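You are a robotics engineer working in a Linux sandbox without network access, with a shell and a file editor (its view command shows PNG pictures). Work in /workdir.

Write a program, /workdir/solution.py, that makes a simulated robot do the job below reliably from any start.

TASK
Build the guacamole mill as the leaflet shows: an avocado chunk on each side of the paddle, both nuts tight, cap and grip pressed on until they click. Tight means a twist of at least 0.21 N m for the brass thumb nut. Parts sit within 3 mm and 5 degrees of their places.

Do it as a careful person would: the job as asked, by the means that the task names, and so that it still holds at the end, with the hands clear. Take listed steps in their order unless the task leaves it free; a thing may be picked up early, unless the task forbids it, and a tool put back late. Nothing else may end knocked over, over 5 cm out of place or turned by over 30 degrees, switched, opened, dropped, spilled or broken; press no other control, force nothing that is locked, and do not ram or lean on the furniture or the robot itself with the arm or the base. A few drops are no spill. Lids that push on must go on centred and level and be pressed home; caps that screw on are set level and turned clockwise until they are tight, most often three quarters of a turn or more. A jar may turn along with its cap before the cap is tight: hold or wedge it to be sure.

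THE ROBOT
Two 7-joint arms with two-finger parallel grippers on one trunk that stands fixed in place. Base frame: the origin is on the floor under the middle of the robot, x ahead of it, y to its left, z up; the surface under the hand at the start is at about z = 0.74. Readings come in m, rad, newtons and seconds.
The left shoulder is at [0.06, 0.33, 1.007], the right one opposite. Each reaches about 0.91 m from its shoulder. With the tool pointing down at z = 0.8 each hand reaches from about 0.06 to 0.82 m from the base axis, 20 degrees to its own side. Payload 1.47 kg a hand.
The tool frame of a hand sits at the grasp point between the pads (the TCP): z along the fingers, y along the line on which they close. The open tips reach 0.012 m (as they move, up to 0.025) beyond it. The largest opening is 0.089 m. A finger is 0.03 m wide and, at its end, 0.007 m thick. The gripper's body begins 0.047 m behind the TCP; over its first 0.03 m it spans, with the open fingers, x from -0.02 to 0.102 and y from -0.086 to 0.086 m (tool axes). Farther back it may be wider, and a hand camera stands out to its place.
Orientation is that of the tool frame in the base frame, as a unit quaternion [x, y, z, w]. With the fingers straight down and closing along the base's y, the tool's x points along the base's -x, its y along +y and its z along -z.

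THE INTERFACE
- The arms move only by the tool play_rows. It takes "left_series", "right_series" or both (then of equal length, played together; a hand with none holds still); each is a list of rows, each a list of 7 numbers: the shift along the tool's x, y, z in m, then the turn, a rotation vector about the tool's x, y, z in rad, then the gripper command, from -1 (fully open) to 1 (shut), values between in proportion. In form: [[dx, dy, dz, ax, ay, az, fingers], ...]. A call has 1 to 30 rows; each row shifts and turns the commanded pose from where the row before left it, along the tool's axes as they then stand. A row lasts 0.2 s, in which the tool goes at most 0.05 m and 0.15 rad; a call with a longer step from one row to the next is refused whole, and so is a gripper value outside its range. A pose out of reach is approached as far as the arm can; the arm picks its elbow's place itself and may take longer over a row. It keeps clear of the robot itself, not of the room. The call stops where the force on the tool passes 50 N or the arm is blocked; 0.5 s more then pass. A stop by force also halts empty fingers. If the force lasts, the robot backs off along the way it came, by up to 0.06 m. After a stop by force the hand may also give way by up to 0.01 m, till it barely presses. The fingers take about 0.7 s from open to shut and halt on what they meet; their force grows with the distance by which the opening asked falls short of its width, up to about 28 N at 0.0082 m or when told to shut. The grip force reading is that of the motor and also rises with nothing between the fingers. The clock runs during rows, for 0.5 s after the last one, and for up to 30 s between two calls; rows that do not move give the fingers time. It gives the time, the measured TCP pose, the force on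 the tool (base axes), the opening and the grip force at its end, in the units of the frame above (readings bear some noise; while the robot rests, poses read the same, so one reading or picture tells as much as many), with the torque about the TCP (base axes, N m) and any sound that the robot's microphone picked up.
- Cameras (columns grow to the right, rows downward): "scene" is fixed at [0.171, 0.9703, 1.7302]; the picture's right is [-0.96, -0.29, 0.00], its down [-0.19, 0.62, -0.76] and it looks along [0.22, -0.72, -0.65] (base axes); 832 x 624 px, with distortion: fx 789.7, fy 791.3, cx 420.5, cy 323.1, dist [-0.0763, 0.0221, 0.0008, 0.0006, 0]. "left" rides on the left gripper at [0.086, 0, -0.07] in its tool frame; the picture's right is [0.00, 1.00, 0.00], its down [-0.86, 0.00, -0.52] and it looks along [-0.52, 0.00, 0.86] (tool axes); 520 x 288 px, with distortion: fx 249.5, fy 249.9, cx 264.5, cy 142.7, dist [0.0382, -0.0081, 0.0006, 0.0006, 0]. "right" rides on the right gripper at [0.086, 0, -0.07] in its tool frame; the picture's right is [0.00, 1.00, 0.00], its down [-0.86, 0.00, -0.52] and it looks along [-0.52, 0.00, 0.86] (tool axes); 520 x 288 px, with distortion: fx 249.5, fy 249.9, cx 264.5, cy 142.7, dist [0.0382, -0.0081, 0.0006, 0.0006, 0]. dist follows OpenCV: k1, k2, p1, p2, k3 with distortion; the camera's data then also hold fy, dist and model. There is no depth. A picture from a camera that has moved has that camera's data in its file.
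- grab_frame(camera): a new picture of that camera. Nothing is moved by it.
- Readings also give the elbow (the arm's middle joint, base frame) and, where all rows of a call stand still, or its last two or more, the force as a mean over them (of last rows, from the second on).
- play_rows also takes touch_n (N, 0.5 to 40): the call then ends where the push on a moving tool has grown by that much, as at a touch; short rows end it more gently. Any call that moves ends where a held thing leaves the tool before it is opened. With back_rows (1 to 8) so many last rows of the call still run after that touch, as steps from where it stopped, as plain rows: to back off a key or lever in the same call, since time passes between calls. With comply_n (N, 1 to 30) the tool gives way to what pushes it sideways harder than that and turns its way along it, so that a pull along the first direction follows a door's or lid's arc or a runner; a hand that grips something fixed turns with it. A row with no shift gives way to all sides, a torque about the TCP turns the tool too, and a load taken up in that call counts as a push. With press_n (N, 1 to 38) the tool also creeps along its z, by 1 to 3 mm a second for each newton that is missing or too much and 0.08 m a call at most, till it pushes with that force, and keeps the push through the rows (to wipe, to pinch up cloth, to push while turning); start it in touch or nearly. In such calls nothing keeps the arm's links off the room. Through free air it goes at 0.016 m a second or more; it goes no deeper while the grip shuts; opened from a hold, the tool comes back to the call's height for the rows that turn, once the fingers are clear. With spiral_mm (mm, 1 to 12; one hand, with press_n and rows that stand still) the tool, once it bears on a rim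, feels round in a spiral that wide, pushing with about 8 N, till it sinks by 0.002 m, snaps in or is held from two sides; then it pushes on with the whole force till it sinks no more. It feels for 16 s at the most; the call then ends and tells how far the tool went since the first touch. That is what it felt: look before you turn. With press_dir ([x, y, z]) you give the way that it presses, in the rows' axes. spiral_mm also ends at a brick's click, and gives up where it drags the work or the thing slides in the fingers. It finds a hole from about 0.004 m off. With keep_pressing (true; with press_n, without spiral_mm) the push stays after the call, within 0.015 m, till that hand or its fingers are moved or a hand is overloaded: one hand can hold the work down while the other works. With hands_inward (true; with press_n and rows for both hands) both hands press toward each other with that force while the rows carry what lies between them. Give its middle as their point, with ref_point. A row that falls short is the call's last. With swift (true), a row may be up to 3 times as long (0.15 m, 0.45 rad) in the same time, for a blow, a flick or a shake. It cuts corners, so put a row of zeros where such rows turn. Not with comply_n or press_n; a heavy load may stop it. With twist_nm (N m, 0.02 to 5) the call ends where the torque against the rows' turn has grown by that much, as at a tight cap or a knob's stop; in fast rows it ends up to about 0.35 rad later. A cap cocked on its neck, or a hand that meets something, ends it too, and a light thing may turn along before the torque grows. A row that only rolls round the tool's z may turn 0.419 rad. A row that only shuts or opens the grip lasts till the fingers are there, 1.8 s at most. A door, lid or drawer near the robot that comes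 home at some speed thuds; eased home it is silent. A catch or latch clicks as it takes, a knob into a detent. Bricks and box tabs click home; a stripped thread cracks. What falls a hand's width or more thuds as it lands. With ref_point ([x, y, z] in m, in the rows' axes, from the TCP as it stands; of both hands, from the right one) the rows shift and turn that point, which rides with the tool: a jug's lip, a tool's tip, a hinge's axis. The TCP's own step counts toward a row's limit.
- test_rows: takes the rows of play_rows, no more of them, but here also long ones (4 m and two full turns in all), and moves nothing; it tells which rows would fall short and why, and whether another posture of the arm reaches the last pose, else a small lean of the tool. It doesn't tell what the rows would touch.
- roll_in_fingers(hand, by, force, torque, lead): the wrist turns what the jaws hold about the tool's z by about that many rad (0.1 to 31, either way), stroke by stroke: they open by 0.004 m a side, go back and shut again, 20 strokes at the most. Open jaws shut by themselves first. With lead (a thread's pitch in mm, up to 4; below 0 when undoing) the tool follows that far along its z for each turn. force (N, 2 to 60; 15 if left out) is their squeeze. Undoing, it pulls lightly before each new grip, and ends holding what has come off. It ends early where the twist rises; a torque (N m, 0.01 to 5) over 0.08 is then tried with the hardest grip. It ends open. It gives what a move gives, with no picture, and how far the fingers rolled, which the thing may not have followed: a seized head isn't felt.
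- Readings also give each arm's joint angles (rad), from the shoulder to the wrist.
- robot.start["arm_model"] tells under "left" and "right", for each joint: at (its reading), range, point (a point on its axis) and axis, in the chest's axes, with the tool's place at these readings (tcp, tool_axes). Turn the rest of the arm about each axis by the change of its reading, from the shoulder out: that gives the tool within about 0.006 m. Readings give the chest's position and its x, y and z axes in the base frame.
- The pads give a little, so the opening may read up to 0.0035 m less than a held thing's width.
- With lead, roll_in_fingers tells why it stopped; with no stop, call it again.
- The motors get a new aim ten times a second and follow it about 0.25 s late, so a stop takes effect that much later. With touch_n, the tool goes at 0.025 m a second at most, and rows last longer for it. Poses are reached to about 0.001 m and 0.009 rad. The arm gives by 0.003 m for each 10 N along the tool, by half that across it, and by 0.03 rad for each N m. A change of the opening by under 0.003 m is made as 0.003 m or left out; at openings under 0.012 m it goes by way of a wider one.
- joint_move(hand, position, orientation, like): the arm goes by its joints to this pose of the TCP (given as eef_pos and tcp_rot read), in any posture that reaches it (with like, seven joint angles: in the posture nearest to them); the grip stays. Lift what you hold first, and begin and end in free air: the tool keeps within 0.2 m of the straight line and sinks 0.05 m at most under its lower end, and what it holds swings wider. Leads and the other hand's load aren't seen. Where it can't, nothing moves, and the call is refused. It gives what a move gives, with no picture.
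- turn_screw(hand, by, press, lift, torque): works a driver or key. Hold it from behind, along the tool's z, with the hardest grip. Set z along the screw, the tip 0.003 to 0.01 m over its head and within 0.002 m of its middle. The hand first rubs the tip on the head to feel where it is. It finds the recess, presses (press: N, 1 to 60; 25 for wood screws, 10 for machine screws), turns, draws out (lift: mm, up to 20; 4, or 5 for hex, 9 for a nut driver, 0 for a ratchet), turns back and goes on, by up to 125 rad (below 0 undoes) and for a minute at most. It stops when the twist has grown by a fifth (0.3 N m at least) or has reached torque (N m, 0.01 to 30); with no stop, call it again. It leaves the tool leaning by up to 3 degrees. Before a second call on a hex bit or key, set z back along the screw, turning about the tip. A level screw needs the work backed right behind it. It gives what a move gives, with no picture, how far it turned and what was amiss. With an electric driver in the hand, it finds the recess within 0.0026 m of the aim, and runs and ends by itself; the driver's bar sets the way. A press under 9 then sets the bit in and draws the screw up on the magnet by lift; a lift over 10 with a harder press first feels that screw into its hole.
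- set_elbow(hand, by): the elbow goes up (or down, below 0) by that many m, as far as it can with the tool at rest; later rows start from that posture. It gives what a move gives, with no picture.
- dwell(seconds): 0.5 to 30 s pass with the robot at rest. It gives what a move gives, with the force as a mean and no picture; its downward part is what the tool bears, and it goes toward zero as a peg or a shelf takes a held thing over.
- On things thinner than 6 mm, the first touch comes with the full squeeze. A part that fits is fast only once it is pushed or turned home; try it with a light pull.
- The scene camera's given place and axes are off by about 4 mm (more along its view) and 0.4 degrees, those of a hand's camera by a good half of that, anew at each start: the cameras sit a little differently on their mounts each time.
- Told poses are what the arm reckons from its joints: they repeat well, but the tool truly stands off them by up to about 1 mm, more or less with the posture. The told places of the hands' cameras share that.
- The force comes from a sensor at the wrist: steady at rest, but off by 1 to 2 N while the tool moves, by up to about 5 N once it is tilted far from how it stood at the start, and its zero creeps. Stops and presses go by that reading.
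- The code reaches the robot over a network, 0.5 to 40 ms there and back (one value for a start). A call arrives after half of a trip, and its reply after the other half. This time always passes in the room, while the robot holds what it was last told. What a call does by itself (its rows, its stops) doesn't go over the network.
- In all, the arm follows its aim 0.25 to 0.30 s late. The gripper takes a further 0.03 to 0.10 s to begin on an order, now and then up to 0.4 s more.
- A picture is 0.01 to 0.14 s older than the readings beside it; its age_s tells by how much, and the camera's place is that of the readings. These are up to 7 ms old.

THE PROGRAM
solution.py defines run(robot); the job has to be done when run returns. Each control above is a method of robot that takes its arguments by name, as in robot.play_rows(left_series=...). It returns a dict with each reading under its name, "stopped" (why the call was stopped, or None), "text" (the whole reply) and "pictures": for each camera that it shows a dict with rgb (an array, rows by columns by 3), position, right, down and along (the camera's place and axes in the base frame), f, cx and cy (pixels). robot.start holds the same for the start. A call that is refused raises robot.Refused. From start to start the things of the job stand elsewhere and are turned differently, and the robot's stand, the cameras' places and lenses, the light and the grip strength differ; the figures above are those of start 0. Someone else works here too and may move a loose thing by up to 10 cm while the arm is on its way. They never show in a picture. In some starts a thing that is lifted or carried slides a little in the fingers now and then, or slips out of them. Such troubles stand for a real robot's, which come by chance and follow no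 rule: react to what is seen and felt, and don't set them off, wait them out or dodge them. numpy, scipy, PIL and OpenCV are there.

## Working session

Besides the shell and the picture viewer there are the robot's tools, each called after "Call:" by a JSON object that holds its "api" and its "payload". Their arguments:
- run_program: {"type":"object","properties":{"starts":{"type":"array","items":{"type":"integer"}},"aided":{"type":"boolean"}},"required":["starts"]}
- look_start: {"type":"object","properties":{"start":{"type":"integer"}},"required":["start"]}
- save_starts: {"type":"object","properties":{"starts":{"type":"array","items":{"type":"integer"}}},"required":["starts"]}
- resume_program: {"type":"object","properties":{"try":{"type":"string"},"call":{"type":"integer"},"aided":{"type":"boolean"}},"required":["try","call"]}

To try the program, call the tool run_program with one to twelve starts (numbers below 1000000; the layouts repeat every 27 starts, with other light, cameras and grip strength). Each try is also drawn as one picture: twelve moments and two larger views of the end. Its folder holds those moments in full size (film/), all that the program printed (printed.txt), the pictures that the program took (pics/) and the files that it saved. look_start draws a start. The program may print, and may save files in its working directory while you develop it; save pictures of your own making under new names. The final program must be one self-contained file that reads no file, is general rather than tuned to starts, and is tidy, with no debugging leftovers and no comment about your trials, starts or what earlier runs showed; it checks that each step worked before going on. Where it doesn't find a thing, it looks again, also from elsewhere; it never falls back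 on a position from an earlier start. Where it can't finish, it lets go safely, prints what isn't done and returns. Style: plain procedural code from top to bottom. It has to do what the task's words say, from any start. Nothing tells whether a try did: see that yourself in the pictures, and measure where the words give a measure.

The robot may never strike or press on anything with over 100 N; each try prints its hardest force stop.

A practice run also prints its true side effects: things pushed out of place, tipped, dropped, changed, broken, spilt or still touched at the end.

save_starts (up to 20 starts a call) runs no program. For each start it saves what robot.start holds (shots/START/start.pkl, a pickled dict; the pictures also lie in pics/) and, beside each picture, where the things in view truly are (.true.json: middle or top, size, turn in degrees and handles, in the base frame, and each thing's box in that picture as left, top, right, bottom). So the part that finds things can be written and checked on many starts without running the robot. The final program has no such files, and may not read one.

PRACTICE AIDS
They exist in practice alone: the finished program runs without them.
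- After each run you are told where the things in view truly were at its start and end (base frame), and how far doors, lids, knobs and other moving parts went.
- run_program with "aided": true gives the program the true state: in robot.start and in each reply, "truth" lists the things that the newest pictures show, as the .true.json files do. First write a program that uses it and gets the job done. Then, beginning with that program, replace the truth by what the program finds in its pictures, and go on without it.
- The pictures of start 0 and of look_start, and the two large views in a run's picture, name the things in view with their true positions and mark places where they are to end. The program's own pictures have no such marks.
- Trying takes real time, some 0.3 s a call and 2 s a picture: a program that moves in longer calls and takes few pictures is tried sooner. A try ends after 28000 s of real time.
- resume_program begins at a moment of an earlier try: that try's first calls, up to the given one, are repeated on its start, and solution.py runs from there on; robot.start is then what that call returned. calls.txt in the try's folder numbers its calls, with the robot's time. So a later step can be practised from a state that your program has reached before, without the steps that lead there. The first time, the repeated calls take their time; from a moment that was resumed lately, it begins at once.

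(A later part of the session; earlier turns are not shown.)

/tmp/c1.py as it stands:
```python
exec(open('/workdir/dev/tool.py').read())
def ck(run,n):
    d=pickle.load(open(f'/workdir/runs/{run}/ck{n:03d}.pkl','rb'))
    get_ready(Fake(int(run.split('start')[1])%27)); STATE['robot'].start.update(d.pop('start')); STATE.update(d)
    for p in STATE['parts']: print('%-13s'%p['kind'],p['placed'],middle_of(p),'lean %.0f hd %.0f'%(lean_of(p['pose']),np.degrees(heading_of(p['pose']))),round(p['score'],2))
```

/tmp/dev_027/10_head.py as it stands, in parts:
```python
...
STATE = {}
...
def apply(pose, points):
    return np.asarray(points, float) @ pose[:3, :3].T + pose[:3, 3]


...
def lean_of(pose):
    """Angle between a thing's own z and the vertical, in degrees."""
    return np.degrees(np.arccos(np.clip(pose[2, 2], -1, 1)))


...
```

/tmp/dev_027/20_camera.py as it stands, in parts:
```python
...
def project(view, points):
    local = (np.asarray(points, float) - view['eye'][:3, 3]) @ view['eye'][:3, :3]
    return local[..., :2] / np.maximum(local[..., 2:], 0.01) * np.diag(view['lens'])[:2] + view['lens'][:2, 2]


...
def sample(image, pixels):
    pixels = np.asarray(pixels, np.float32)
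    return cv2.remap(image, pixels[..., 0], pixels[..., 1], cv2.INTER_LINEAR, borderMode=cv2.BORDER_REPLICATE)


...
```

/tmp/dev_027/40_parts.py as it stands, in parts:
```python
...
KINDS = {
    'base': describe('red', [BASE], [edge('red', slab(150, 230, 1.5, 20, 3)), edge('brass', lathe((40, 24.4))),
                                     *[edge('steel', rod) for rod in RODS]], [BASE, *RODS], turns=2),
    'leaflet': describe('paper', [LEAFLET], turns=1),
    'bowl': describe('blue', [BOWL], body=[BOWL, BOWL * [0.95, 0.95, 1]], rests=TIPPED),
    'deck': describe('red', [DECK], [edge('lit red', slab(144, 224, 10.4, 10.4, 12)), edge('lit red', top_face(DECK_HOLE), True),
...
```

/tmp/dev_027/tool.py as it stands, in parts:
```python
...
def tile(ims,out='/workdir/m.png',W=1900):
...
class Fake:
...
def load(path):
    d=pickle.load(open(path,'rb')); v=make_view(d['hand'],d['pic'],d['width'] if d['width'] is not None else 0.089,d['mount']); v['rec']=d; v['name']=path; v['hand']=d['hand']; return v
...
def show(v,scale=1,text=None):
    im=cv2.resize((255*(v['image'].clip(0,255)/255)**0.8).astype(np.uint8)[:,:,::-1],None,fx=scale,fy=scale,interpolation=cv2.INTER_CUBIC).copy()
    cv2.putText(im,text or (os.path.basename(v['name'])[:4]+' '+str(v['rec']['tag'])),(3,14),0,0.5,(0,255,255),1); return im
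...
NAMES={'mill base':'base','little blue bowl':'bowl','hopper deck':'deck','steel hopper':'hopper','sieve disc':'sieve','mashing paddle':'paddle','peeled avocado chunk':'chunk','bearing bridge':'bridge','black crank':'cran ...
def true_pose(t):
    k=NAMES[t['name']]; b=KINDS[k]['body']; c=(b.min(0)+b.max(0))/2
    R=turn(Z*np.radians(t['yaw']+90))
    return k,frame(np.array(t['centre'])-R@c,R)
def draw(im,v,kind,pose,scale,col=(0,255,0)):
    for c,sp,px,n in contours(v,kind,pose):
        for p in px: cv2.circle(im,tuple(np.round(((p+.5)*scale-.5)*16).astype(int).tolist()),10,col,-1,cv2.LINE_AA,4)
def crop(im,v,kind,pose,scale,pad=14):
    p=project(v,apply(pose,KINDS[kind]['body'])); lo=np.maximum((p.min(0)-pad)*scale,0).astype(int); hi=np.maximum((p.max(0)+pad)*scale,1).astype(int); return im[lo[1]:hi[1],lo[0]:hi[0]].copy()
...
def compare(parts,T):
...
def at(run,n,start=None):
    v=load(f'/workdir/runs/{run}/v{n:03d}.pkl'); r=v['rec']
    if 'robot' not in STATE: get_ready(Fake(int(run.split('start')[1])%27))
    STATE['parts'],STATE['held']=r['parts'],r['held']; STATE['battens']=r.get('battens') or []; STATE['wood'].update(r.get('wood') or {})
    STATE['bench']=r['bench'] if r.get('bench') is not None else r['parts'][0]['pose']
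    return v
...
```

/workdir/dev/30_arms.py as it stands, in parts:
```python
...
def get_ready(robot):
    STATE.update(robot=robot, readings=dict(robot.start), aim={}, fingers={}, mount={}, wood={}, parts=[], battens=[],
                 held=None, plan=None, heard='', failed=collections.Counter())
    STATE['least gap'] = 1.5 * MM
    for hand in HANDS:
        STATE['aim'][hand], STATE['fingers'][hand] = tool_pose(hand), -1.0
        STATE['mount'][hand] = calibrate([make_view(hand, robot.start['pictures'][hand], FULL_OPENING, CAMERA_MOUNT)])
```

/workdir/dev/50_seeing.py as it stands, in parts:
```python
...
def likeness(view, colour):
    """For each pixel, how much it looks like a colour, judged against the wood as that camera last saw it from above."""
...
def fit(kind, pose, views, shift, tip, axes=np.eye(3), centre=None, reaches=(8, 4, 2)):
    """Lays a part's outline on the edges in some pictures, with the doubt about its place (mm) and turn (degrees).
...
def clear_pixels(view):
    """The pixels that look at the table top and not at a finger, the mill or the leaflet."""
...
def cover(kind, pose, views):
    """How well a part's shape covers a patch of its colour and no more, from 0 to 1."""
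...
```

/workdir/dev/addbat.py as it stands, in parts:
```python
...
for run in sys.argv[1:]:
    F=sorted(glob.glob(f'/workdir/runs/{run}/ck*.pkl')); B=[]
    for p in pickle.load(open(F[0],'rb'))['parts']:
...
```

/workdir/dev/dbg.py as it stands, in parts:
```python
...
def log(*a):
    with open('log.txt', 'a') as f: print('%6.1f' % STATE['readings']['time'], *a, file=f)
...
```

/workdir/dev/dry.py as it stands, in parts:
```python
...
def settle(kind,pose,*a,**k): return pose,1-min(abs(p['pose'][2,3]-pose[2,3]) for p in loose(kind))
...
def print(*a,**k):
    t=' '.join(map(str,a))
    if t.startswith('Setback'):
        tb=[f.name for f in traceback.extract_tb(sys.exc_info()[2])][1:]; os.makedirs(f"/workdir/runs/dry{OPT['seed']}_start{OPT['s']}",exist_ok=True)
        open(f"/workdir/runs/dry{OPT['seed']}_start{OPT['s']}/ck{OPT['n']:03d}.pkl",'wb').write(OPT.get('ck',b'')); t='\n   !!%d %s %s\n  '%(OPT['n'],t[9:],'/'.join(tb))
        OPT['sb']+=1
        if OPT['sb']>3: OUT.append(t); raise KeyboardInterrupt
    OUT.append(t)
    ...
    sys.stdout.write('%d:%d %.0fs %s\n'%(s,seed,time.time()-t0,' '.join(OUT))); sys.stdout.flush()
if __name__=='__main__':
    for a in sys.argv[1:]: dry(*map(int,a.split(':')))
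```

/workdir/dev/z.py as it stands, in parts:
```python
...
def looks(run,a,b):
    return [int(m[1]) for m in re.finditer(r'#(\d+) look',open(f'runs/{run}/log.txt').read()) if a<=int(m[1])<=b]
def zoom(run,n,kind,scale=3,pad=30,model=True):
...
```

Call:
{"api": "run_program", "payload": {"starts": [56,58,62,67,69,71,74,75,76,77,78,79], "aided": true}}

```text
start 56: the program ran to its end; ended at 98 s after 46 calls; force stops 0; side effects: none; picture: runs/029_start56/film.png
truly, at the start (base frame, m): mill base middle [0.515, 0.0, 0.852], turned -90.0 degrees; little blue bowl middle [0.54, -0.22, 0.78], turned -90.0 degrees; long spacer middle [0.642, -0.238, 0.777], turned -129.0 degrees; short spacer middle [0.585, -0.476, 0.749], turned 0.0 degrees; long spacer middle [0.671, -0.417, 0.749], turned -86.0 degrees; short spacer middle [0.306, -0.198, 0.782], turned -137.0 degrees; hopper deck middle [0.535, 0.29, 0.767], turned -90.0 degrees; steel hopper middle [0.365, 0.35, 0.785], turned -90.0 degrees; sieve disc middle [0.365, 0.205, 0.761], turned -90.0 degrees; mashing paddle middle [0.43, -0.345, 0.816], turned -90.0 degrees; peeled avocado chunk middle [0.422, -0.2, 0.766], turned -90.0 degrees; peeled avocado chunk middle [0.352, -0.2, 0.766], turned -90.0 degrees; bearing bridge middle [0.395, 0.0, 0.768], turned -90.0 degrees; black crank middle [0.33, 0.069, 0.777], turned -90.0 degrees; brass thumb nut middle [0.567, -0.349, 0.759], turned -42.0 degrees; brass thumb nut middle [0.381, -0.396, 0.759], turned -23.0 degrees
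truly, at the end (base frame, m): mill base middle [0.515, 0.0, 0.852], turned -90.0 degrees; little blue bowl middle [0.54, -0.22, 0.78], turned -90.0 degrees; long spacer middle [0.642, -0.238, 0.777], turned -129.0 degrees; short spacer middle [0.585, -0.476, 0.749], turned 0.0 degrees; long spacer middle [0.671, -0.417, 0.749], turned -86.0 degrees; short spacer middle [0.306, -0.198, 0.782], turned -137.0 degrees; hopper deck middle [0.535, 0.29, 0.767], turned -90.0 degrees; steel hopper middle [0.365, 0.35, 0.785], turned -90.0 degrees; sieve disc middle [0.365, 0.205, 0.761], turned -90.0 degrees; mashing paddle middle [0.43, -0.345, 0.816], turned -90.0 degrees; peeled avocado chunk middle [0.422, -0.2, 0.766], turned -90.0 degrees; peeled avocado chunk middle [0.352, -0.2, 0.766], turned -90.0 degrees; bearing bridge middle [0.395, 0.0, 0.768], turned -90.0 degrees; black crank middle [0.33, 0.069, 0.777], turned -90.0 degrees; brass thumb nut middle [0.567, -0.349, 0.759], turned -42.0 degrees; brass thumb nut middle [0.381, -0.396, 0.759], turned -23.0 degrees
{}

start 58: the program ran to its end; ended at 116 s after 50 calls; force stops 0; side effects: none; picture: runs/029_start58/film.png
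truly, at the start (base frame, m): mill base middle [0.465, 0.0, 0.852], turned -90.0 degrees; little blue bowl middle [0.499, -0.225, 0.78], turned 171.0 degrees; long spacer middle [0.607, -0.086, 0.755], turned 77.0 degrees; short spacer middle [0.562, -0.345, 0.782], turned -66.0 degrees; long spacer middle [0.315, -0.42, 0.789], turned 37.0 degrees; short spacer middle [0.517, -0.473, 0.749], turned -177.0 degrees; hopper deck middle [0.485, 0.29, 0.767], turned -90.0 degrees; steel hopper middle [0.282, 0.384, 0.785], turned 52.0 degrees; sieve disc middle [0.282, 0.202, 0.761], turned -104.0 degrees; mashing paddle middle [0.38, -0.345, 0.816], turned -90.0 degrees; peeled avocado chunk middle [0.371, -0.2, 0.766], turned -90.0 degrees; peeled avocado chunk middle [0.301, -0.2, 0.766], turned -90.0 degrees; bearing bridge middle [0.345, 0.0, 0.768], turned -90.0 degrees; black crank middle [0.28, 0.069, 0.777], turned -90.0 degrees; brass thumb nut middle [0.253, -0.279, 0.759], turned -150.0 degrees; brass thumb nut middle [0.444, -0.405, 0.759], turned -119.0 degrees
truly, at the end (base frame, m): mill base middle [0.465, 0.0, 0.852], turned -90.0 degrees; little blue bowl middle [0.499, -0.225, 0.78], turned 171.0 degrees; long spacer middle [0.607, -0.086, 0.755], turned 77.0 degrees; short spacer middle [0.562, -0.345, 0.782], turned -66.0 degrees; long spacer middle [0.315, -0.42, 0.789], turned 37.0 degrees; short spacer middle [0.517, -0.473, 0.749], turned -177.0 degrees; hopper deck middle [0.485, 0.29, 0.767], turned -90.0 degrees; steel hopper middle [0.282, 0.384, 0.785], turned 52.0 degrees; sieve disc middle [0.282, 0.202, 0.761], turned -104.0 degrees; mashing paddle middle [0.38, -0.345, 0.816], turned -90.0 degrees; peeled avocado chunk middle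 [0.371, -0.2, 0.766], turned -90.0 degrees; peeled avocado chunk middle [0.301, -0.2, 0.766], turned -90.0 degrees; bearing bridge middle [0.345, 0.0, 0.768], turned -90.0 degrees; black crank middle [0.28, 0.069, 0.777], turned -90.0 degrees; brass thumb nut middle [0.253, -0.279, 0.759], turned -150.0 degrees; brass thumb nut middle [0.444, -0.405, 0.759], turned -119.0 degrees
{'long spacer': 0, 'hopper': 0}

start 62: the program ran to its end; ended at 99 s after 43 calls; force stops 0; side effects: none; picture: runs/029_start62/film.png
truly, at the start (base frame, m): mill base middle [0.565, -0.05, 0.852], turned -90.0 degrees; little blue bowl middle [0.59, -0.27, 0.78], turned -90.0 degrees; long spacer middle [0.584, -0.363, 0.789], turned -129.0 degrees; short spacer middle [0.536, -0.409, 0.782], turned 162.0 degrees; long spacer middle [0.33, -0.343, 0.777], turned 141.0 degrees; short spacer middle [0.702, -0.462, 0.749], turned 93.0 degrees; hopper deck middle [0.585, 0.24, 0.767], turned -90.0 degrees; steel hopper middle [0.388, 0.319, 0.785], turned 71.0 degrees; sieve disc middle [0.415, 0.155, 0.761], turned -90.0 degrees; mashing paddle middle [0.48, -0.395, 0.816], turned -90.0 degrees; peeled avocado chunk middle [0.472, -0.25, 0.766], turned -90.0 degrees; peeled avocado chunk middle [0.402, -0.25, 0.766], turned -90.0 degrees; bearing bridge middle [0.445, -0.05, 0.768], turned -90.0 degrees; black crank middle [0.38, 0.019, 0.777], turned -90.0 degrees; brass thumb nut middle [0.406, -0.411, 0.759], turned 172.0 degrees; brass thumb nut middle [0.353, -0.469, 0.759], turned 115.0 degrees
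truly, at the end (base frame, m): mill base middle [0.565, -0.05, 0.852], turned -90.0 degrees; little blue bowl middle [0.59, -0.27, 0.78], turned -90.0 degrees; long spacer middle [0.584, -0.363, 0.789], turned -129.0 degrees; short spacer middle [0.536, -0.409, 0.782], turned 162.0 degrees; long spacer middle [0.33, -0.343, 0.777], turned 141.0 degrees; short spacer middle [0.702, -0.462, 0.749], turned 93.0 degrees; hopper deck middle [0.585, 0.24, 0.767], turned -90.0 degrees; steel hopper middle [0.388, 0.319, 0.785], turned 71.0 degrees; sieve disc middle [0.415, 0.155, 0.761], turned -90.0 degrees; mashing paddle middle [0.48, -0.395, 0.816], turned -90.0 degrees; peeled avocado chunk middle [0.472, -0.25, 0.766], turned -90.0 degrees; peeled avocado chunk middle [0.402, -0.25, 0.766], turned -90.0 degrees; bearing bridge middle [0.445, -0.05, 0.768], turned -90.0 degrees; black crank middle [0.38, 0.019, 0.777], turned -90.0 degrees; brass thumb nut middle [0.406, -0.411, 0.759], turned 172.0 degrees; brass thumb nut middle [0.353, -0.469, 0.759], turned 115.0 degrees
{}

start 67: the program ran to its end; ended at 98 s after 47 calls; force stops 0; side effects: none; picture: runs/029_start67/film.png
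truly, at the start (base frame, m): mill base middle [0.515, 0.0, 0.852], turned -90.0 degrees; little blue bowl middle [0.54, -0.22, 0.78], turned -90.0 degrees; long spacer middle [0.593, -0.327, 0.789], turned -39.0 degrees; short spacer middle [0.483, -0.427, 0.782], turned -166.0 degrees; long spacer middle [0.33, -0.314, 0.789], turned -144.0 degrees; short spacer middle [0.315, -0.254, 0.782], turned 44.0 degrees; hopper deck middle [0.535, 0.29, 0.767], turned -90.0 degrees; steel hopper middle [0.347, 0.415, 0.785], turned -46.0 degrees; sieve disc middle [0.329, 0.206, 0.761], turned -107.0 degrees; mashing paddle middle [0.43, -0.345, 0.816], turned -90.0 degrees; peeled avocado chunk middle [0.421, -0.2, 0.766], turned -90.0 degrees; peeled avocado chunk middle [0.351, -0.2, 0.766], turned -90.0 degrees; bearing bridge middle [0.395, 0.0, 0.768], turned -90.0 degrees; black crank middle [0.33, 0.069, 0.777], turned -90.0 degrees; brass thumb nut middle [0.282, -0.408, 0.753], turned -121.0 degrees; brass thumb nut middle [0.34, -0.402, 0.759], turned 34.0 degrees
truly, at the end (base frame, m): mill base middle [0.515, 0.0, 0.852], turned -90.0 degrees; little blue bowl middle [0.54, -0.22, 0.78], turned -90.0 degrees; long spacer middle [0.593, -0.327, 0.789], turned -39.0 degrees; short spacer middle [0.483, -0.427, 0.782], turned -166.0 degrees; long spacer middle [0.33, -0.314, 0.789], turned -144.0 degrees; short spacer middle [0.315, -0.254, 0.782], turned 44.0 degrees; hopper deck middle [0.535, 0.29, 0.767], turned -90.0 degrees; steel hopper middle [0.347, 0.415, 0.785], turned -46.0 degrees; sieve disc middle [0.329, 0.206, 0.761], turned -107.0 degrees; mashing paddle middle [0.43, -0.345, 0.816], turned -90.0 degrees; peeled avocado chunk middle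 [0.421, -0.2, 0.766], turned -90.0 degrees; peeled avocado chunk middle [0.351, -0.2, 0.766], turned -90.0 degrees; bearing bridge middle [0.395, 0.0, 0.768], turned -90.0 degrees; black crank middle [0.33, 0.069, 0.777], turned -90.0 degrees; brass thumb nut middle [0.282, -0.408, 0.753], turned -121.0 degrees; brass thumb nut middle [0.34, -0.402, 0.759], turned 34.0 degrees
{}

start 69: the program ran to its end; ended at 116 s after 47 calls; force stops 0; side effects: none; picture: runs/029_start69/film.png
truly, at the start (base frame, m): mill base middle [0.465, 0.05, 0.852], turned -90.0 degrees; little blue bowl middle [0.49, -0.17, 0.78], turned -90.0 degrees; long spacer middle [0.589, -0.201, 0.777], turned -130.0 degrees; short spacer middle [0.479, -0.412, 0.749], turned 170.0 degrees; long spacer middle [0.46, -0.28, 0.789], turned -90.0 degrees; short spacer middle [0.306, -0.373, 0.782], turned -162.0 degrees; hopper deck middle [0.485, 0.34, 0.767], turned -90.0 degrees; steel hopper middle [0.306, 0.425, 0.785], turned -142.0 degrees; sieve disc middle [0.264, 0.244, 0.761], turned 82.0 degrees; mashing paddle middle [0.38, -0.295, 0.816], turned -90.0 degrees; peeled avocado chunk middle [0.372, -0.15, 0.766], turned -90.0 degrees; peeled avocado chunk middle [0.302, -0.15, 0.766], turned -90.0 degrees; bearing bridge middle [0.345, 0.05, 0.768], turned -90.0 degrees; black crank middle [0.28, 0.119, 0.777], turned -90.0 degrees; brass thumb nut middle [0.376, -0.375, 0.759], turned 28.0 degrees; brass thumb nut middle [0.304, -0.21, 0.759], turned -5.0 degrees
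truly, at the end (base frame, m): mill base middle [0.465, 0.05, 0.852], turned -90.0 degrees; little blue bowl middle [0.49, -0.17, 0.78], turned -90.0 degrees; long spacer middle [0.589, -0.201, 0.777], turned -130.0 degrees; short spacer middle [0.479, -0.412, 0.749], turned 170.0 degrees; long spacer middle [0.46, -0.28, 0.789], turned -90.0 degrees; short spacer middle [0.306, -0.373, 0.782], turned -162.0 degrees; hopper deck middle [0.485, 0.34, 0.767], turned -90.0 degrees; steel hopper middle [0.306, 0.425, 0.785], turned -142.0 degrees; sieve disc middle [0.264, 0.244, 0.761], turned 82.0 degrees; mashing paddle middle [0.38, -0.295, 0.816], turned -90.0 degrees; peeled avocado chunk middle [0.372, -0.15, 0.766], turned -90.0 degrees; peeled avocado chunk middle [0.302, -0.15, 0.766], turned -90.0 degrees; bearing bridge middle [0.345, 0.05, 0.768], turned -90.0 degrees; black crank middle [0.28, 0.119, 0.777], turned -90.0 degrees; brass thumb nut middle [0.376, -0.375, 0.759], turned 28.0 degrees; brass thumb nut middle [0.304, -0.21, 0.759], turned -5.0 degrees
{}

start 71: the program ran to its end; ended at 103 s after 48 calls; force stops 0; side effects: none; picture: runs/029_start71/film.png
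truly, at the start (base frame, m): mill base middle [0.615, -0.05, 0.852], turned -90.0 degrees; little blue bowl middle [0.658, -0.282, 0.78], turned 7.0 degrees; long spacer middle [0.626, -0.385, 0.789], turned -179.0 degrees; short spacer middle [0.519, -0.516, 0.749], turned 0.0 degrees; long spacer middle [0.439, -0.306, 0.789], turned -129.0 degrees; short spacer middle [0.446, -0.445, 0.782], turned -44.0 degrees; hopper deck middle [0.635, 0.24, 0.767], turned -90.0 degrees; steel hopper middle [0.436, 0.336, 0.785], turned -19.0 degrees; sieve disc middle [0.465, 0.155, 0.761], turned -90.0 degrees; mashing paddle middle [0.53, -0.395, 0.816], turned -90.0 degrees; peeled avocado chunk middle [0.522, -0.25, 0.766], turned -90.0 degrees; peeled avocado chunk middle [0.452, -0.25, 0.766], turned -90.0 degrees; bearing bridge middle [0.495, -0.05, 0.768], turned -90.0 degrees; black crank middle [0.43, 0.019, 0.777], turned -90.0 degrees; brass thumb nut middle [0.685, -0.488, 0.752], turned 67.0 degrees; brass thumb nut middle [0.393, -0.472, 0.759], turned 76.0 degrees
truly, at the end (base frame, m): mill base middle [0.615, -0.05, 0.852], turned -90.0 degrees; little blue bowl middle [0.658, -0.282, 0.78], turned 7.0 degrees; long spacer middle [0.626, -0.385, 0.789], turned -179.0 degrees; short spacer middle [0.519, -0.516, 0.749], turned 0.0 degrees; long spacer middle [0.439, -0.306, 0.789], turned -129.0 degrees; short spacer middle [0.446, -0.445, 0.782], turned -44.0 degrees; hopper deck middle [0.635, 0.24, 0.767], turned -90.0 degrees; steel hopper middle [0.436, 0.336, 0.785], turned -19.0 degrees; sieve disc middle [0.465, 0.155, 0.761], turned -90.0 degrees; mashing paddle middle [0.53, -0.395, 0.816], turned -90.0 degrees; peeled avocado chunk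 middle [0.522, -0.25, 0.766], turned -90.0 degrees; peeled avocado chunk middle [0.452, -0.25, 0.766], turned -90.0 degrees; bearing bridge middle [0.495, -0.05, 0.768], turned -90.0 degrees; black crank middle [0.43, 0.019, 0.777], turned -90.0 degrees; brass thumb nut middle [0.685, -0.488, 0.752], turned 67.0 degrees; brass thumb nut middle [0.393, -0.472, 0.759], turned 76.0 degrees
{}

start 74: the program ran to its end; ended at 101 s after 45 calls; force stops 0; side effects: none; picture: runs/029_start74/film.png
truly, at the start (base frame, m): mill base middle [0.515, -0.1, 0.852], turned -90.0 degrees; little blue bowl middle [0.54, -0.32, 0.78], turned -90.0 degrees; long spacer middle [0.669, -0.352, 0.777], turned -178.0 degrees; short spacer middle [0.591, -0.573, 0.749], turned -7.0 degrees; long spacer middle [0.381, -0.371, 0.789], turned 153.0 degrees; short spacer middle [0.549, -0.561, 0.75], turned 167.0 degrees; hopper deck middle [0.535, 0.19, 0.767], turned -90.0 degrees; steel hopper middle [0.348, 0.318, 0.785], turned 147.0 degrees; sieve disc middle [0.334, 0.135, 0.761], turned 75.0 degrees; mashing paddle middle [0.43, -0.445, 0.816], turned -90.0 degrees; peeled avocado chunk middle [0.421, -0.3, 0.766], turned -90.0 degrees; peeled avocado chunk middle [0.351, -0.3, 0.766], turned -90.0 degrees; bearing bridge middle [0.395, -0.1, 0.768], turned -90.0 degrees; black crank middle [0.33, -0.031, 0.777], turned -90.0 degrees; brass thumb nut middle [0.281, -0.337, 0.752], turned -125.0 degrees; brass thumb nut middle [0.321, -0.517, 0.759], turned 110.0 degrees
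truly, at the end (base frame, m): mill base middle [0.515, -0.1, 0.852], turned -90.0 degrees; little blue bowl middle [0.54, -0.32, 0.78], turned -90.0 degrees; long spacer middle [0.669, -0.352, 0.777], turned -178.0 degrees; short spacer middle [0.591, -0.573, 0.749], turned -7.0 degrees; long spacer middle [0.381, -0.371, 0.789], turned 153.0 degrees; short spacer middle [0.549, -0.561, 0.75], turned 167.0 degrees; hopper deck middle [0.535, 0.19, 0.767], turned -90.0 degrees; steel hopper middle [0.348, 0.318, 0.785], turned 147.0 degrees; sieve disc middle [0.334, 0.135, 0.761], turned 75.0 degrees; mashing paddle middle [0.43, -0.445, 0.816], turned -90.0 degrees; peeled avocado chunk middle [0.421, -0.3, 0.766], turned -90.0 degrees; peeled avocado chunk middle [0.351, -0.3, 0.766], turned -90.0 degrees; bearing bridge middle [0.395, -0.1, 0.768], turned -90.0 degrees; black crank middle [0.33, -0.031, 0.777], turned -90.0 degrees; brass thumb nut middle [0.281, -0.337, 0.752], turned -125.0 degrees; brass thumb nut middle [0.321, -0.517, 0.759], turned 110.0 degrees
{}

start 75: the program ran to its end; ended at 87 s after 40 calls; force stops 0; side effects: none; picture: runs/029_start75/film.png
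truly, at the start (base frame, m): mill base middle [0.515, 0.0, 0.852], turned -90.0 degrees; little blue bowl middle [0.568, -0.208, 0.78], turned -19.0 degrees; long spacer middle [0.551, -0.309, 0.789], turned -85.0 degrees; short spacer middle [0.393, -0.349, 0.782], turned 68.0 degrees; long spacer middle [0.459, -0.248, 0.789], turned 15.0 degrees; short spacer middle [0.28, -0.267, 0.77], turned -63.0 degrees; hopper deck middle [0.535, 0.29, 0.767], turned -90.0 degrees; steel hopper middle [0.367, 0.414, 0.785], turned -88.0 degrees; sieve disc middle [0.365, 0.205, 0.761], turned -90.0 degrees; mashing paddle middle [0.43, -0.345, 0.816], turned -90.0 degrees; peeled avocado chunk middle [0.422, -0.2, 0.766], turned -90.0 degrees; peeled avocado chunk middle [0.352, -0.2, 0.766], turned -90.0 degrees; bearing bridge middle [0.395, 0.0, 0.768], turned -90.0 degrees; black crank middle [0.33, 0.069, 0.777], turned -90.0 degrees; brass thumb nut middle [0.474, -0.395, 0.759], turned 83.0 degrees; brass thumb nut middle [0.36, -0.401, 0.759], turned -37.0 degrees
truly, at the end (base frame, m): mill base middle [0.515, 0.0, 0.852], turned -90.0 degrees; little blue bowl middle [0.568, -0.208, 0.78], turned -19.0 degrees; long spacer middle [0.551, -0.309, 0.789], turned -85.0 degrees; short spacer middle [0.393, -0.349, 0.782], turned 68.0 degrees; long spacer middle [0.459, -0.248, 0.789], turned 15.0 degrees; short spacer middle [0.28, -0.267, 0.77], turned -63.0 degrees; hopper deck middle [0.535, 0.29, 0.767], turned -90.0 degrees; steel hopper middle [0.367, 0.414, 0.785], turned -88.0 degrees; sieve disc middle [0.365, 0.205, 0.761], turned -90.0 degrees; mashing paddle middle [0.43, -0.345, 0.816], turned -90.0 degrees; peeled avocado chunk middle [0.422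, -0.2, 0.766], turned -90.0 degrees; peeled avocado chunk middle [0.352, -0.2, 0.766], turned -90.0 degrees; bearing bridge middle [0.395, 0.0, 0.768], turned -90.0 degrees; black crank middle [0.33, 0.069, 0.777], turned -90.0 degrees; brass thumb nut middle [0.474, -0.395, 0.759], turned 83.0 degrees; brass thumb nut middle [0.36, -0.401, 0.759], turned -37.0 degrees
{'hopper': -1}

start 76: the program ran to its end; ended at 90 s after 39 calls; force stops 0; side effects: none; picture: runs/029_start76/film.png
truly, at the start (base frame, m): mill base middle [0.565, -0.15, 0.852], turned -90.0 degrees; little blue bowl middle [0.59, -0.37, 0.78], turned -90.0 degrees; long spacer middle [0.712, -0.427, 0.777], turned -77.0 degrees; short spacer middle [0.482, -0.619, 0.749], turned 180.0 degrees; long spacer middle [0.659, -0.624, 0.749], turned 5.0 degrees; short spacer middle [0.523, -0.562, 0.782], turned 138.0 degrees; hopper deck middle [0.585, 0.14, 0.767], turned -90.0 degrees; steel hopper middle [0.416, 0.267, 0.785], turned 99.0 degrees; sieve disc middle [0.386, 0.08, 0.761], turned 128.0 degrees; mashing paddle middle [0.48, -0.495, 0.816], turned -90.0 degrees; peeled avocado chunk middle [0.472, -0.35, 0.766], turned -90.0 degrees; peeled avocado chunk middle [0.402, -0.35, 0.766], turned -90.0 degrees; bearing bridge middle [0.445, -0.15, 0.768], turned -90.0 degrees; black crank middle [0.38, -0.081, 0.777], turned -90.0 degrees; brass thumb nut middle [0.436, -0.554, 0.759], turned -85.0 degrees; brass thumb nut middle [0.382, -0.452, 0.759], turned 11.0 degrees
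truly, at the end (base frame, m): mill base middle [0.565, -0.15, 0.852], turned -90.0 degrees; little blue bowl middle [0.59, -0.37, 0.78], turned -90.0 degrees; long spacer middle [0.712, -0.427, 0.777], turned -77.0 degrees; short spacer middle [0.482, -0.619, 0.749], turned 180.0 degrees; long spacer middle [0.659, -0.624, 0.749], turned 5.0 degrees; short spacer middle [0.523, -0.562, 0.782], turned 138.0 degrees; hopper deck middle [0.585, 0.14, 0.767], turned -90.0 degrees; steel hopper middle [0.416, 0.267, 0.785], turned 99.0 degrees; sieve disc middle [0.386, 0.08, 0.761], turned 128.0 degrees; mashing paddle middle [0.48, -0.495, 0.816], turned -90.0 degrees; peeled avocado chunk middle [0.472, -0.35, 0.766], turned -90.0 degrees; peeled avocado chunk middle [0.402, -0.35, 0.766], turned -90.0 degrees; bearing bridge middle [0.445, -0.15, 0.768], turned -90.0 degrees; black crank middle [0.38, -0.081, 0.777], turned -90.0 degrees; brass thumb nut middle [0.436, -0.554, 0.759], turned -85.0 degrees; brass thumb nut middle [0.382, -0.452, 0.759], turned 11.0 degrees
{'hopper': 0}

start 77: the program ran to its end; ended at 91 s after 42 calls; force stops 0; side effects: none; picture: runs/029_start77/film.png
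truly, at the start (base frame, m): mill base middle [0.563, -0.141, 0.852], turned -89.0 degrees; little blue bowl middle [0.593, -0.36, 0.78], turned -89.0 degrees; long spacer middle [0.713, -0.424, 0.777], turned -31.0 degrees; short spacer middle [0.449, -0.506, 0.782], turned -66.0 degrees; long spacer middle [0.437, -0.458, 0.789], turned 85.0 degrees; short spacer middle [0.364, -0.542, 0.782], turned 37.0 degrees; hopper deck middle [0.577, 0.15, 0.767], turned -89.0 degrees; steel hopper middle [0.405, 0.206, 0.785], turned -89.0 degrees; sieve disc middle [0.375, 0.047, 0.761], turned -75.0 degrees; mashing paddle middle [0.485, -0.488, 0.816], turned -89.0 degrees; peeled avocado chunk middle [0.474, -0.343, 0.766], turned -89.0 degrees; peeled avocado chunk middle [0.404, -0.344, 0.766], turned -89.0 degrees; bearing bridge middle [0.443, -0.143, 0.768], turned -89.0 degrees; black crank middle [0.377, -0.076, 0.777], turned -89.0 degrees; brass thumb nut middle [0.425, -0.571, 0.759], turned -103.0 degrees; brass thumb nut middle [0.538, -0.519, 0.759], turned 80.0 degrees
truly, at the end (base frame, m): mill base middle [0.563, -0.141, 0.852], turned -89.0 degrees; little blue bowl middle [0.593, -0.36, 0.78], turned -89.0 degrees; long spacer middle [0.713, -0.424, 0.777], turned -31.0 degrees; short spacer middle [0.449, -0.506, 0.782], turned -66.0 degrees; long spacer middle [0.437, -0.458, 0.789], turned 85.0 degrees; short spacer middle [0.364, -0.542, 0.782], turned 37.0 degrees; hopper deck middle [0.577, 0.15, 0.767], turned -89.0 degrees; steel hopper middle [0.405, 0.206, 0.785], turned -89.0 degrees; sieve disc middle [0.375, 0.047, 0.761], turned -75.0 degrees; mashing paddle middle [0.485, -0.488, 0.816], turned -89.0 degrees; bearing bridge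 middle [0.443, -0.143, 0.768], turned -89.0 degrees; black crank middle [0.377, -0.076, 0.777], turned -89.0 degrees; brass thumb nut middle [0.425, -0.571, 0.759], turned -103.0 degrees; long bamboo board middle [0.503, -0.142, 0.754], turned -89.0 degrees
{}

start 78: the program ran to its end; ended at 98 s after 45 calls; force stops 0; side effects: none; picture: runs/029_start78/film.png
truly, at the start (base frame, m): mill base middle [0.51, -0.059, 0.852], turned -90.0 degrees; little blue bowl middle [0.521, -0.264, 0.78], turned -104.0 degrees; long spacer middle [0.67, -0.32, 0.777], turned -93.0 degrees; short spacer middle [0.57, -0.407, 0.782], turned -80.0 degrees; long spacer middle [0.295, -0.473, 0.789], turned 94.0 degrees; short spacer middle [0.299, -0.337, 0.782], turned 172.0 degrees; hopper deck middle [0.531, 0.231, 0.767], turned -90.0 degrees; steel hopper middle [0.351, 0.352, 0.785], turned 85.0 degrees; sieve disc middle [0.318, 0.135, 0.761], turned 0.0 degrees; mashing paddle middle [0.424, -0.403, 0.816], turned -90.0 degrees; peeled avocado chunk middle [0.416, -0.258, 0.766], turned -90.0 degrees; peeled avocado chunk middle [0.346, -0.258, 0.766], turned -90.0 degrees; bearing bridge middle [0.39, -0.058, 0.768], turned -90.0 degrees; black crank middle [0.325, 0.011, 0.777], turned -90.0 degrees; brass thumb nut middle [0.392, -0.484, 0.759], turned 91.0 degrees; brass thumb nut middle [0.344, -0.338, 0.759], turned -98.0 degrees
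truly, at the end (base frame, m): mill base middle [0.51, -0.059, 0.852], turned -90.0 degrees; little blue bowl middle [0.521, -0.264, 0.78], turned -104.0 degrees; long spacer middle [0.67, -0.32, 0.777], turned -93.0 degrees; short spacer middle [0.57, -0.407, 0.782], turned -80.0 degrees; long spacer middle [0.295, -0.473, 0.789], turned 94.0 degrees; short spacer middle [0.299, -0.337, 0.782], turned 172.0 degrees; hopper deck middle [0.531, 0.231, 0.767], turned -90.0 degrees; steel hopper middle [0.351, 0.352, 0.785], turned 85.0 degrees; sieve disc middle [0.318, 0.135, 0.761], turned 0.0 degrees; mashing paddle middle [0.424, -0.403, 0.816], turned -90.0 degrees; peeled avocado chunk middle [0.416, -0.258, 0.766], turned -90.0 degrees; peeled avocado chunk middle [0.346, -0.258, 0.766], turned -90.0 degrees; bearing bridge middle [0.39, -0.058, 0.768], turned -90.0 degrees; black crank middle [0.325, 0.011, 0.777], turned -90.0 degrees; brass thumb nut middle [0.392, -0.484, 0.759], turned 91.0 degrees; brass thumb nut middle [0.344, -0.338, 0.759], turned -98.0 degrees
{'hopper': -1}

start 79: the program ran to its end; ended at 111 s after 50 calls; force stops 0; side effects: none; picture: runs/029_start79/film.png
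truly, at the start (base frame, m): mill base middle [0.615, -0.05, 0.852], turned -90.0 degrees; little blue bowl middle [0.64, -0.27, 0.78], turned -90.0 degrees; long spacer middle [0.738, -0.313, 0.777], turned -130.0 degrees; short spacer middle [0.54, -0.318, 0.782], turned -155.0 degrees; long spacer middle [0.409, -0.357, 0.789], turned -169.0 degrees; short spacer middle [0.721, -0.523, 0.749], turned -180.0 degrees; hopper deck middle [0.635, 0.24, 0.767], turned -90.0 degrees; steel hopper middle [0.44, 0.328, 0.785], turned 37.0 degrees; sieve disc middle [0.481, 0.145, 0.761], turned 118.0 degrees; mashing paddle middle [0.53, -0.395, 0.816], turned -90.0 degrees; peeled avocado chunk middle [0.522, -0.25, 0.766], turned -90.0 degrees; peeled avocado chunk middle [0.452, -0.25, 0.766], turned -90.0 degrees; bearing bridge middle [0.495, -0.05, 0.768], turned -90.0 degrees; black crank middle [0.43, 0.019, 0.777], turned -90.0 degrees; brass thumb nut middle [0.4, -0.312, 0.759], turned 152.0 degrees; brass thumb nut middle [0.717, -0.399, 0.759], turned 170.0 degrees
truly, at the end (base frame, m): mill base middle [0.615, -0.05, 0.852], turned -90.0 degrees; little blue bowl middle [0.64, -0.27, 0.78], turned -90.0 degrees; long spacer middle [0.738, -0.313, 0.777], turned -130.0 degrees; short spacer middle [0.54, -0.318, 0.782], turned -155.0 degrees; long spacer middle [0.409, -0.357, 0.789], turned -169.0 degrees; hopper deck middle [0.635, 0.24, 0.767], turned -90.0 degrees; steel hopper middle [0.44, 0.328, 0.785], turned 37.0 degrees; sieve disc middle [0.481, 0.145, 0.761], turned 118.0 degrees; mashing paddle middle [0.53, -0.395, 0.816], turned -90.0 degrees; peeled avocado chunk middle [0.522, -0.25, 0.766], turned -90.0 degrees; peeled avocado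 chunk middle [0.452, -0.25, 0.766], turned -90.0 degrees; bearing bridge middle [0.495, -0.05, 0.768], turned -90.0 degrees; black crank middle [0.43, 0.019, 0.777], turned -90.0 degrees; brass thumb nut middle [0.4, -0.312, 0.759], turned 152.0 degrees; brass shaft cap middle [0.542, -0.199, 0.761], turned -56.0 degrees; green crank grip middle [0.444, -0.065, 0.765], turned 56.0 degrees
{}
```

```bash
cd /workdir; cat > /tmp/o4.py <<'E'
exec(open('/tmp/c1.py').read())
import re
for d in sorted(glob.glob('runs/029_*')):
    run=d[5:]; c=pickle.load(open(glob.glob(d+'/ck*.pkl')[0],'rb')); s=int(run[9:])
    T=[]
    for f in sorted(glob.glob(d+'/v*.pkl')):
        for t in pickle.load(open(f,'rb'))['truth'] or []:
            if t['name'] in NAMES and not any(u['name']==t['name'] and np.linalg.norm(np.subtract(u['centre'],t['centre']))<0.012 for u in T): T.append(t)
    print(s,s%27,compare([p for p in c['parts'] if p['kind']!='leaflet'],T),'| hop',[round(p['score'],2) for p in c['parts'] if p['kind']=='hopper'],[(p['kind'],round(lean_of(p['pose']))) for p in c['parts'] if p['kind'] in('cap','grip')])
ims=[]
for run in ('029_start58','029_start75','029_start76','029_start78'):
    L=[n for n in [int(m[1]) for m in re.finditer(r'#(\d+) look left',open(f'runs/{run}/log.txt').read())]][:2]
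    for n in L:
        v=at(run,n); im=show(v,1.0,run[9:]+' '+str(n)); ims.append(im)
tile(ims,W=1100)
E
python3 /tmp/o4.py
```

```text
56 2  ?grip(0.94,[ 0.326 -0.147  0.765],L89) ?cap(0.78,[0.494 0.147 0.761],L0) | hop [np.float64(0.57)] [('grip', 90), ('cap', 0)]
58 4  hopper(0.45 e[1 1 0] L0/0) long spacer(0.04 e[-24  -2 -27] L90/0) | hop [np.float64(0.45)] [('cap', 0), ('grip', 90)]
62 8  crank(0.81 e[-2  1 -9] L0/0) ?grip(0.93,[ 0.315 -0.166  0.753],L89) long spacer(0.52 e[ 4 -1 12] L0/0) hopper(0.46 e[0 1 0] L0/0) | hop [np.float64(0.46)] [('grip', 90), ('cap', 0)]
67 13  | hop [np.float64(0.54)] [('cap', 0), ('grip', 90)]
69 15  ?grip(0.95,[ 0.341 -0.099  0.764],L89) crank(0.80 e[-3  2 -9] L0/0) ?cap(0.73,[0.406 0.196 0.761],L0) long spacer(0.47 e[0 3 1] L0/0) nut(0.46 e[13  2  8] L90/0) | hop [np.float64(0.52)] [('grip', 90), ('cap', 0)]
71 17  ?grip(0.91,[ 0.489 -0.191  0.765],L89) ?cap(0.91,[ 0.451 -0.1    0.761],L0) | hop [np.float64(0.61)] [('grip', 90), ('cap', 0)]
74 20  ?grip(0.95,[ 0.311 -0.241  0.765],L89) ?cap(0.77,[ 0.27  -0.14   0.749],L90) hopper(0.48 e[1 0 0] L0/0) | hop [np.float64(0.48)] [('grip', 89), ('cap', 90)]
75 21  ?cap(0.84,[ 0.328 -0.025  0.761],L0) ?grip(0.66,[ 0.281 -0.023  0.757],L0) MISSING hopper | hop [] [('cap', 0), ('grip', 0)]
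76 22  ?grip(0.88,[ 0.313 -0.298  0.753],L89) crank(0.45 e[-1  2 -9] L0/0) hopper(0.43 e[0 0 0] L0/0) | hop [np.float64(0.43)] [('grip', 90), ('cap', 90)]
77 23  ?cap(0.95,[ 0.347 -0.189  0.761],L0) ?grip(0.89,[ 0.38  -0.239  0.769],L0) crank(0.71 e[ 1  5 -9] L0/0) | hop [np.float64(0.52)] [('cap', 0), ('grip', 0)]
78 24  ?grip(0.81,[ 0.325 -0.154  0.769],L0) ?cap(0.80,[ 0.286 -0.189  0.761],L0) crank(0.72 e[-1  2 -9] L0/0) MISSING hopper | hop [] [('grip', 0), ('cap', 0)]
79 25  ?grip(0.89,[ 0.444 -0.066  0.765],L89) | hop [np.float64(0.51)] [('cap', 0), ('grip', 90)]
```

View /workdir/m.png

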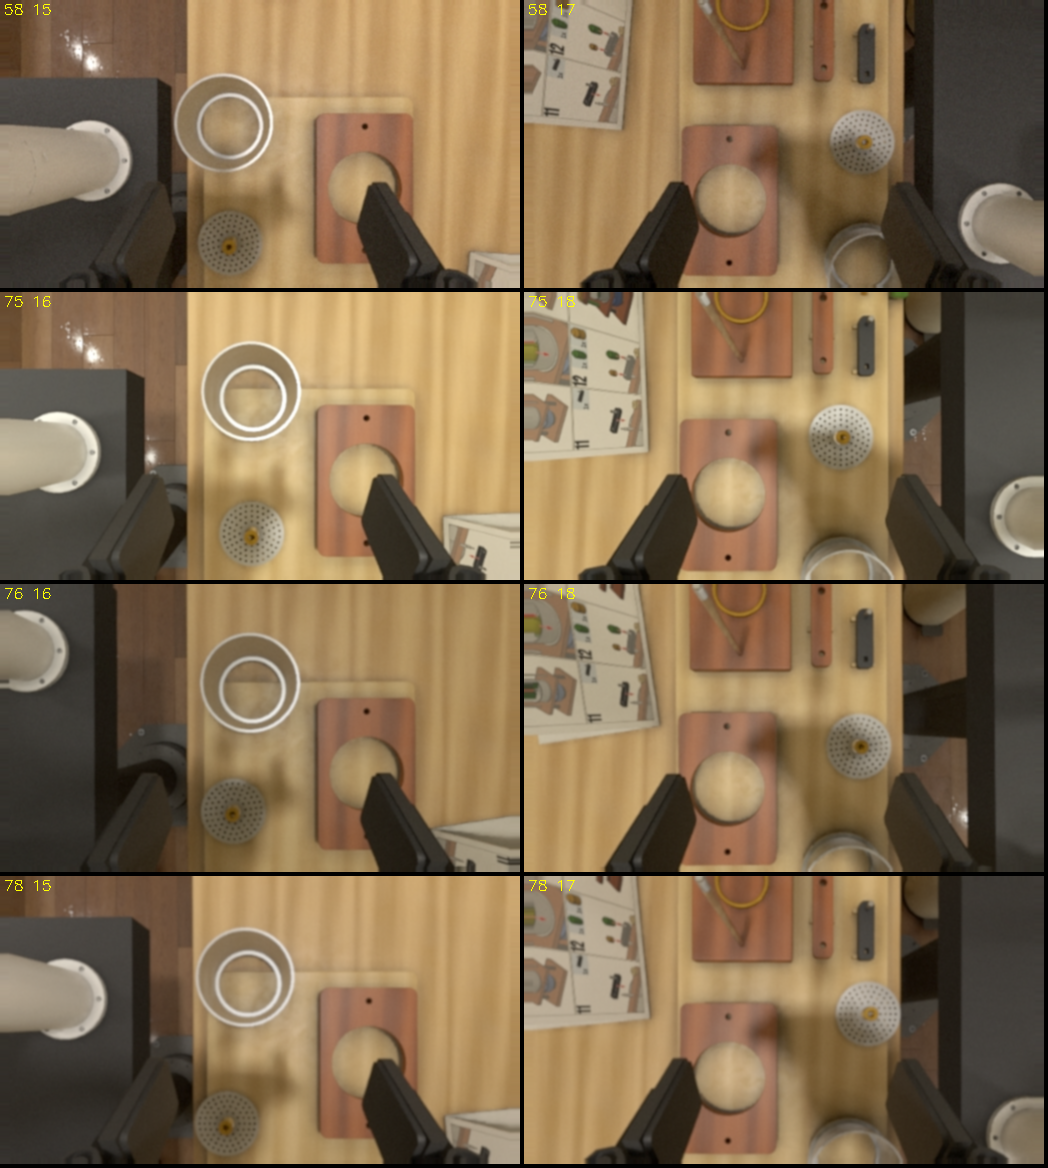

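```bash
cd /workdir; cat > /tmp/o5.py <<'E'
exec(open('/tmp/c1.py').read())
import re
def survey_views(run):
    L=[int(m[1]) for m in re.finditer(r'#(\d+) look',open(f'runs/{run}/log.txt').read())]
    V=[]
    for n in L:
        v=load(f'runs/{run}/v{n:03d}.pkl')
        if len(v['rec']['parts'])<=1: V.append(v)
    return V
def prep(run):
    V=survey_views(run); STATE.pop('bench',None); get_ready(Fake(int(run.split('start')[1])%27))
    STATE['parts']=V[-1]['rec']['parts']; STATE['bench']=V[-1]['rec']['bench']
    for v in V: likeness(v,'red')
    T=[]
    for v in V:
        for t in v['rec']['truth'] or []:
            if t['name'] in NAMES and not any(u['name']==t['name'] and np.linalg.norm(np.subtract(u['centre'],t['centre']))<0.012 for u in T): T.append(t)
    return V,T
if __name__=='__main__':
  ims=[]
  for d in sorted(glob.glob('runs/029_*')):
    V,T=prep(d[5:]); p=[true_pose(t)[1] for t in T if t['name']=='steel hopper'][0]; o=''
    p=fit('hopper',p,V,(2,2,0.3),(.1,.1,.1))[0]
    for v in V:
        vis=sample(clear_pixels(v),project(v,apply(p,KINDS['hopper']['body']))[None]).mean()
        if vis>0.1:
            o+=' | vis %.2f sh %.2f cov %.2f'%(vis,fit('hopper',p,[v],(.1,.1,.1),(.1,.1,.1),reaches=(2,))[1],cover('hopper',p,[v]))
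            if vis>0.8 and d[-2:] in('75','78','76','71'):
                im=show(v,3); g=cv2.resize((255*likeness(v,'grey')).astype(np.uint8),None,fx=3,fy=3); g=np.dstack([g]*3).copy(); draw(g,v,'hopper',p,3); ims+=[crop(im,v,'hopper',p,3),crop(g,v,'hopper',p,3)]
    print(d[-2:],'%.2f'%settle('hopper',p,V)[1],o)
  tile(ims,W=1600)
E
python3 /tmp/o5.py
```

```text
56 0.57  | vis 1.00 sh 0.61 cov 0.53 | vis 0.83 sh 0.66 cov 0.30
58 0.45  | vis 0.92 sh 0.50 cov 0.38 | vis 0.36 sh 0.62 cov 0.15
62 0.46  | vis 0.96 sh 0.47 cov 0.44 | vis 0.49 sh 0.55 cov 0.22
67 0.53  | vis 0.99 sh 0.68 cov 0.50 | vis 0.37 sh 0.37 cov -0.03
69 0.52  | vis 1.00 sh 0.52 cov 0.51 | vis 0.61 sh 0.50 cov 0.28
71 0.61  | vis 0.96 sh 0.77 cov 0.57 | vis 0.39 sh 0.32 cov 0.16
74 0.47  | vis 1.00 sh 0.61 cov 0.48 | vis 0.41 sh 0.07 cov -0.03
75 0.39  | vis 1.00 sh 0.47 cov 0.43 | vis 0.48 sh 0.12 cov -0.07
76 0.43  | vis 1.00 sh 0.38 cov 0.45 | vis 0.42 sh 0.54 cov 0.17
77 0.51  | vis 0.16 sh 0.00 cov 0.00 | vis 1.00 sh 0.64 cov 0.55 | vis 0.81 sh 0.23 cov 0.26
78 0.33  | vis 1.00 sh 0.32 cov 0.36 | vis 0.47 sh 0.26 cov 0.08
79 0.51  | vis 0.98 sh 0.58 cov 0.49 | vis 0.44 sh 0.41 cov 0.13
```

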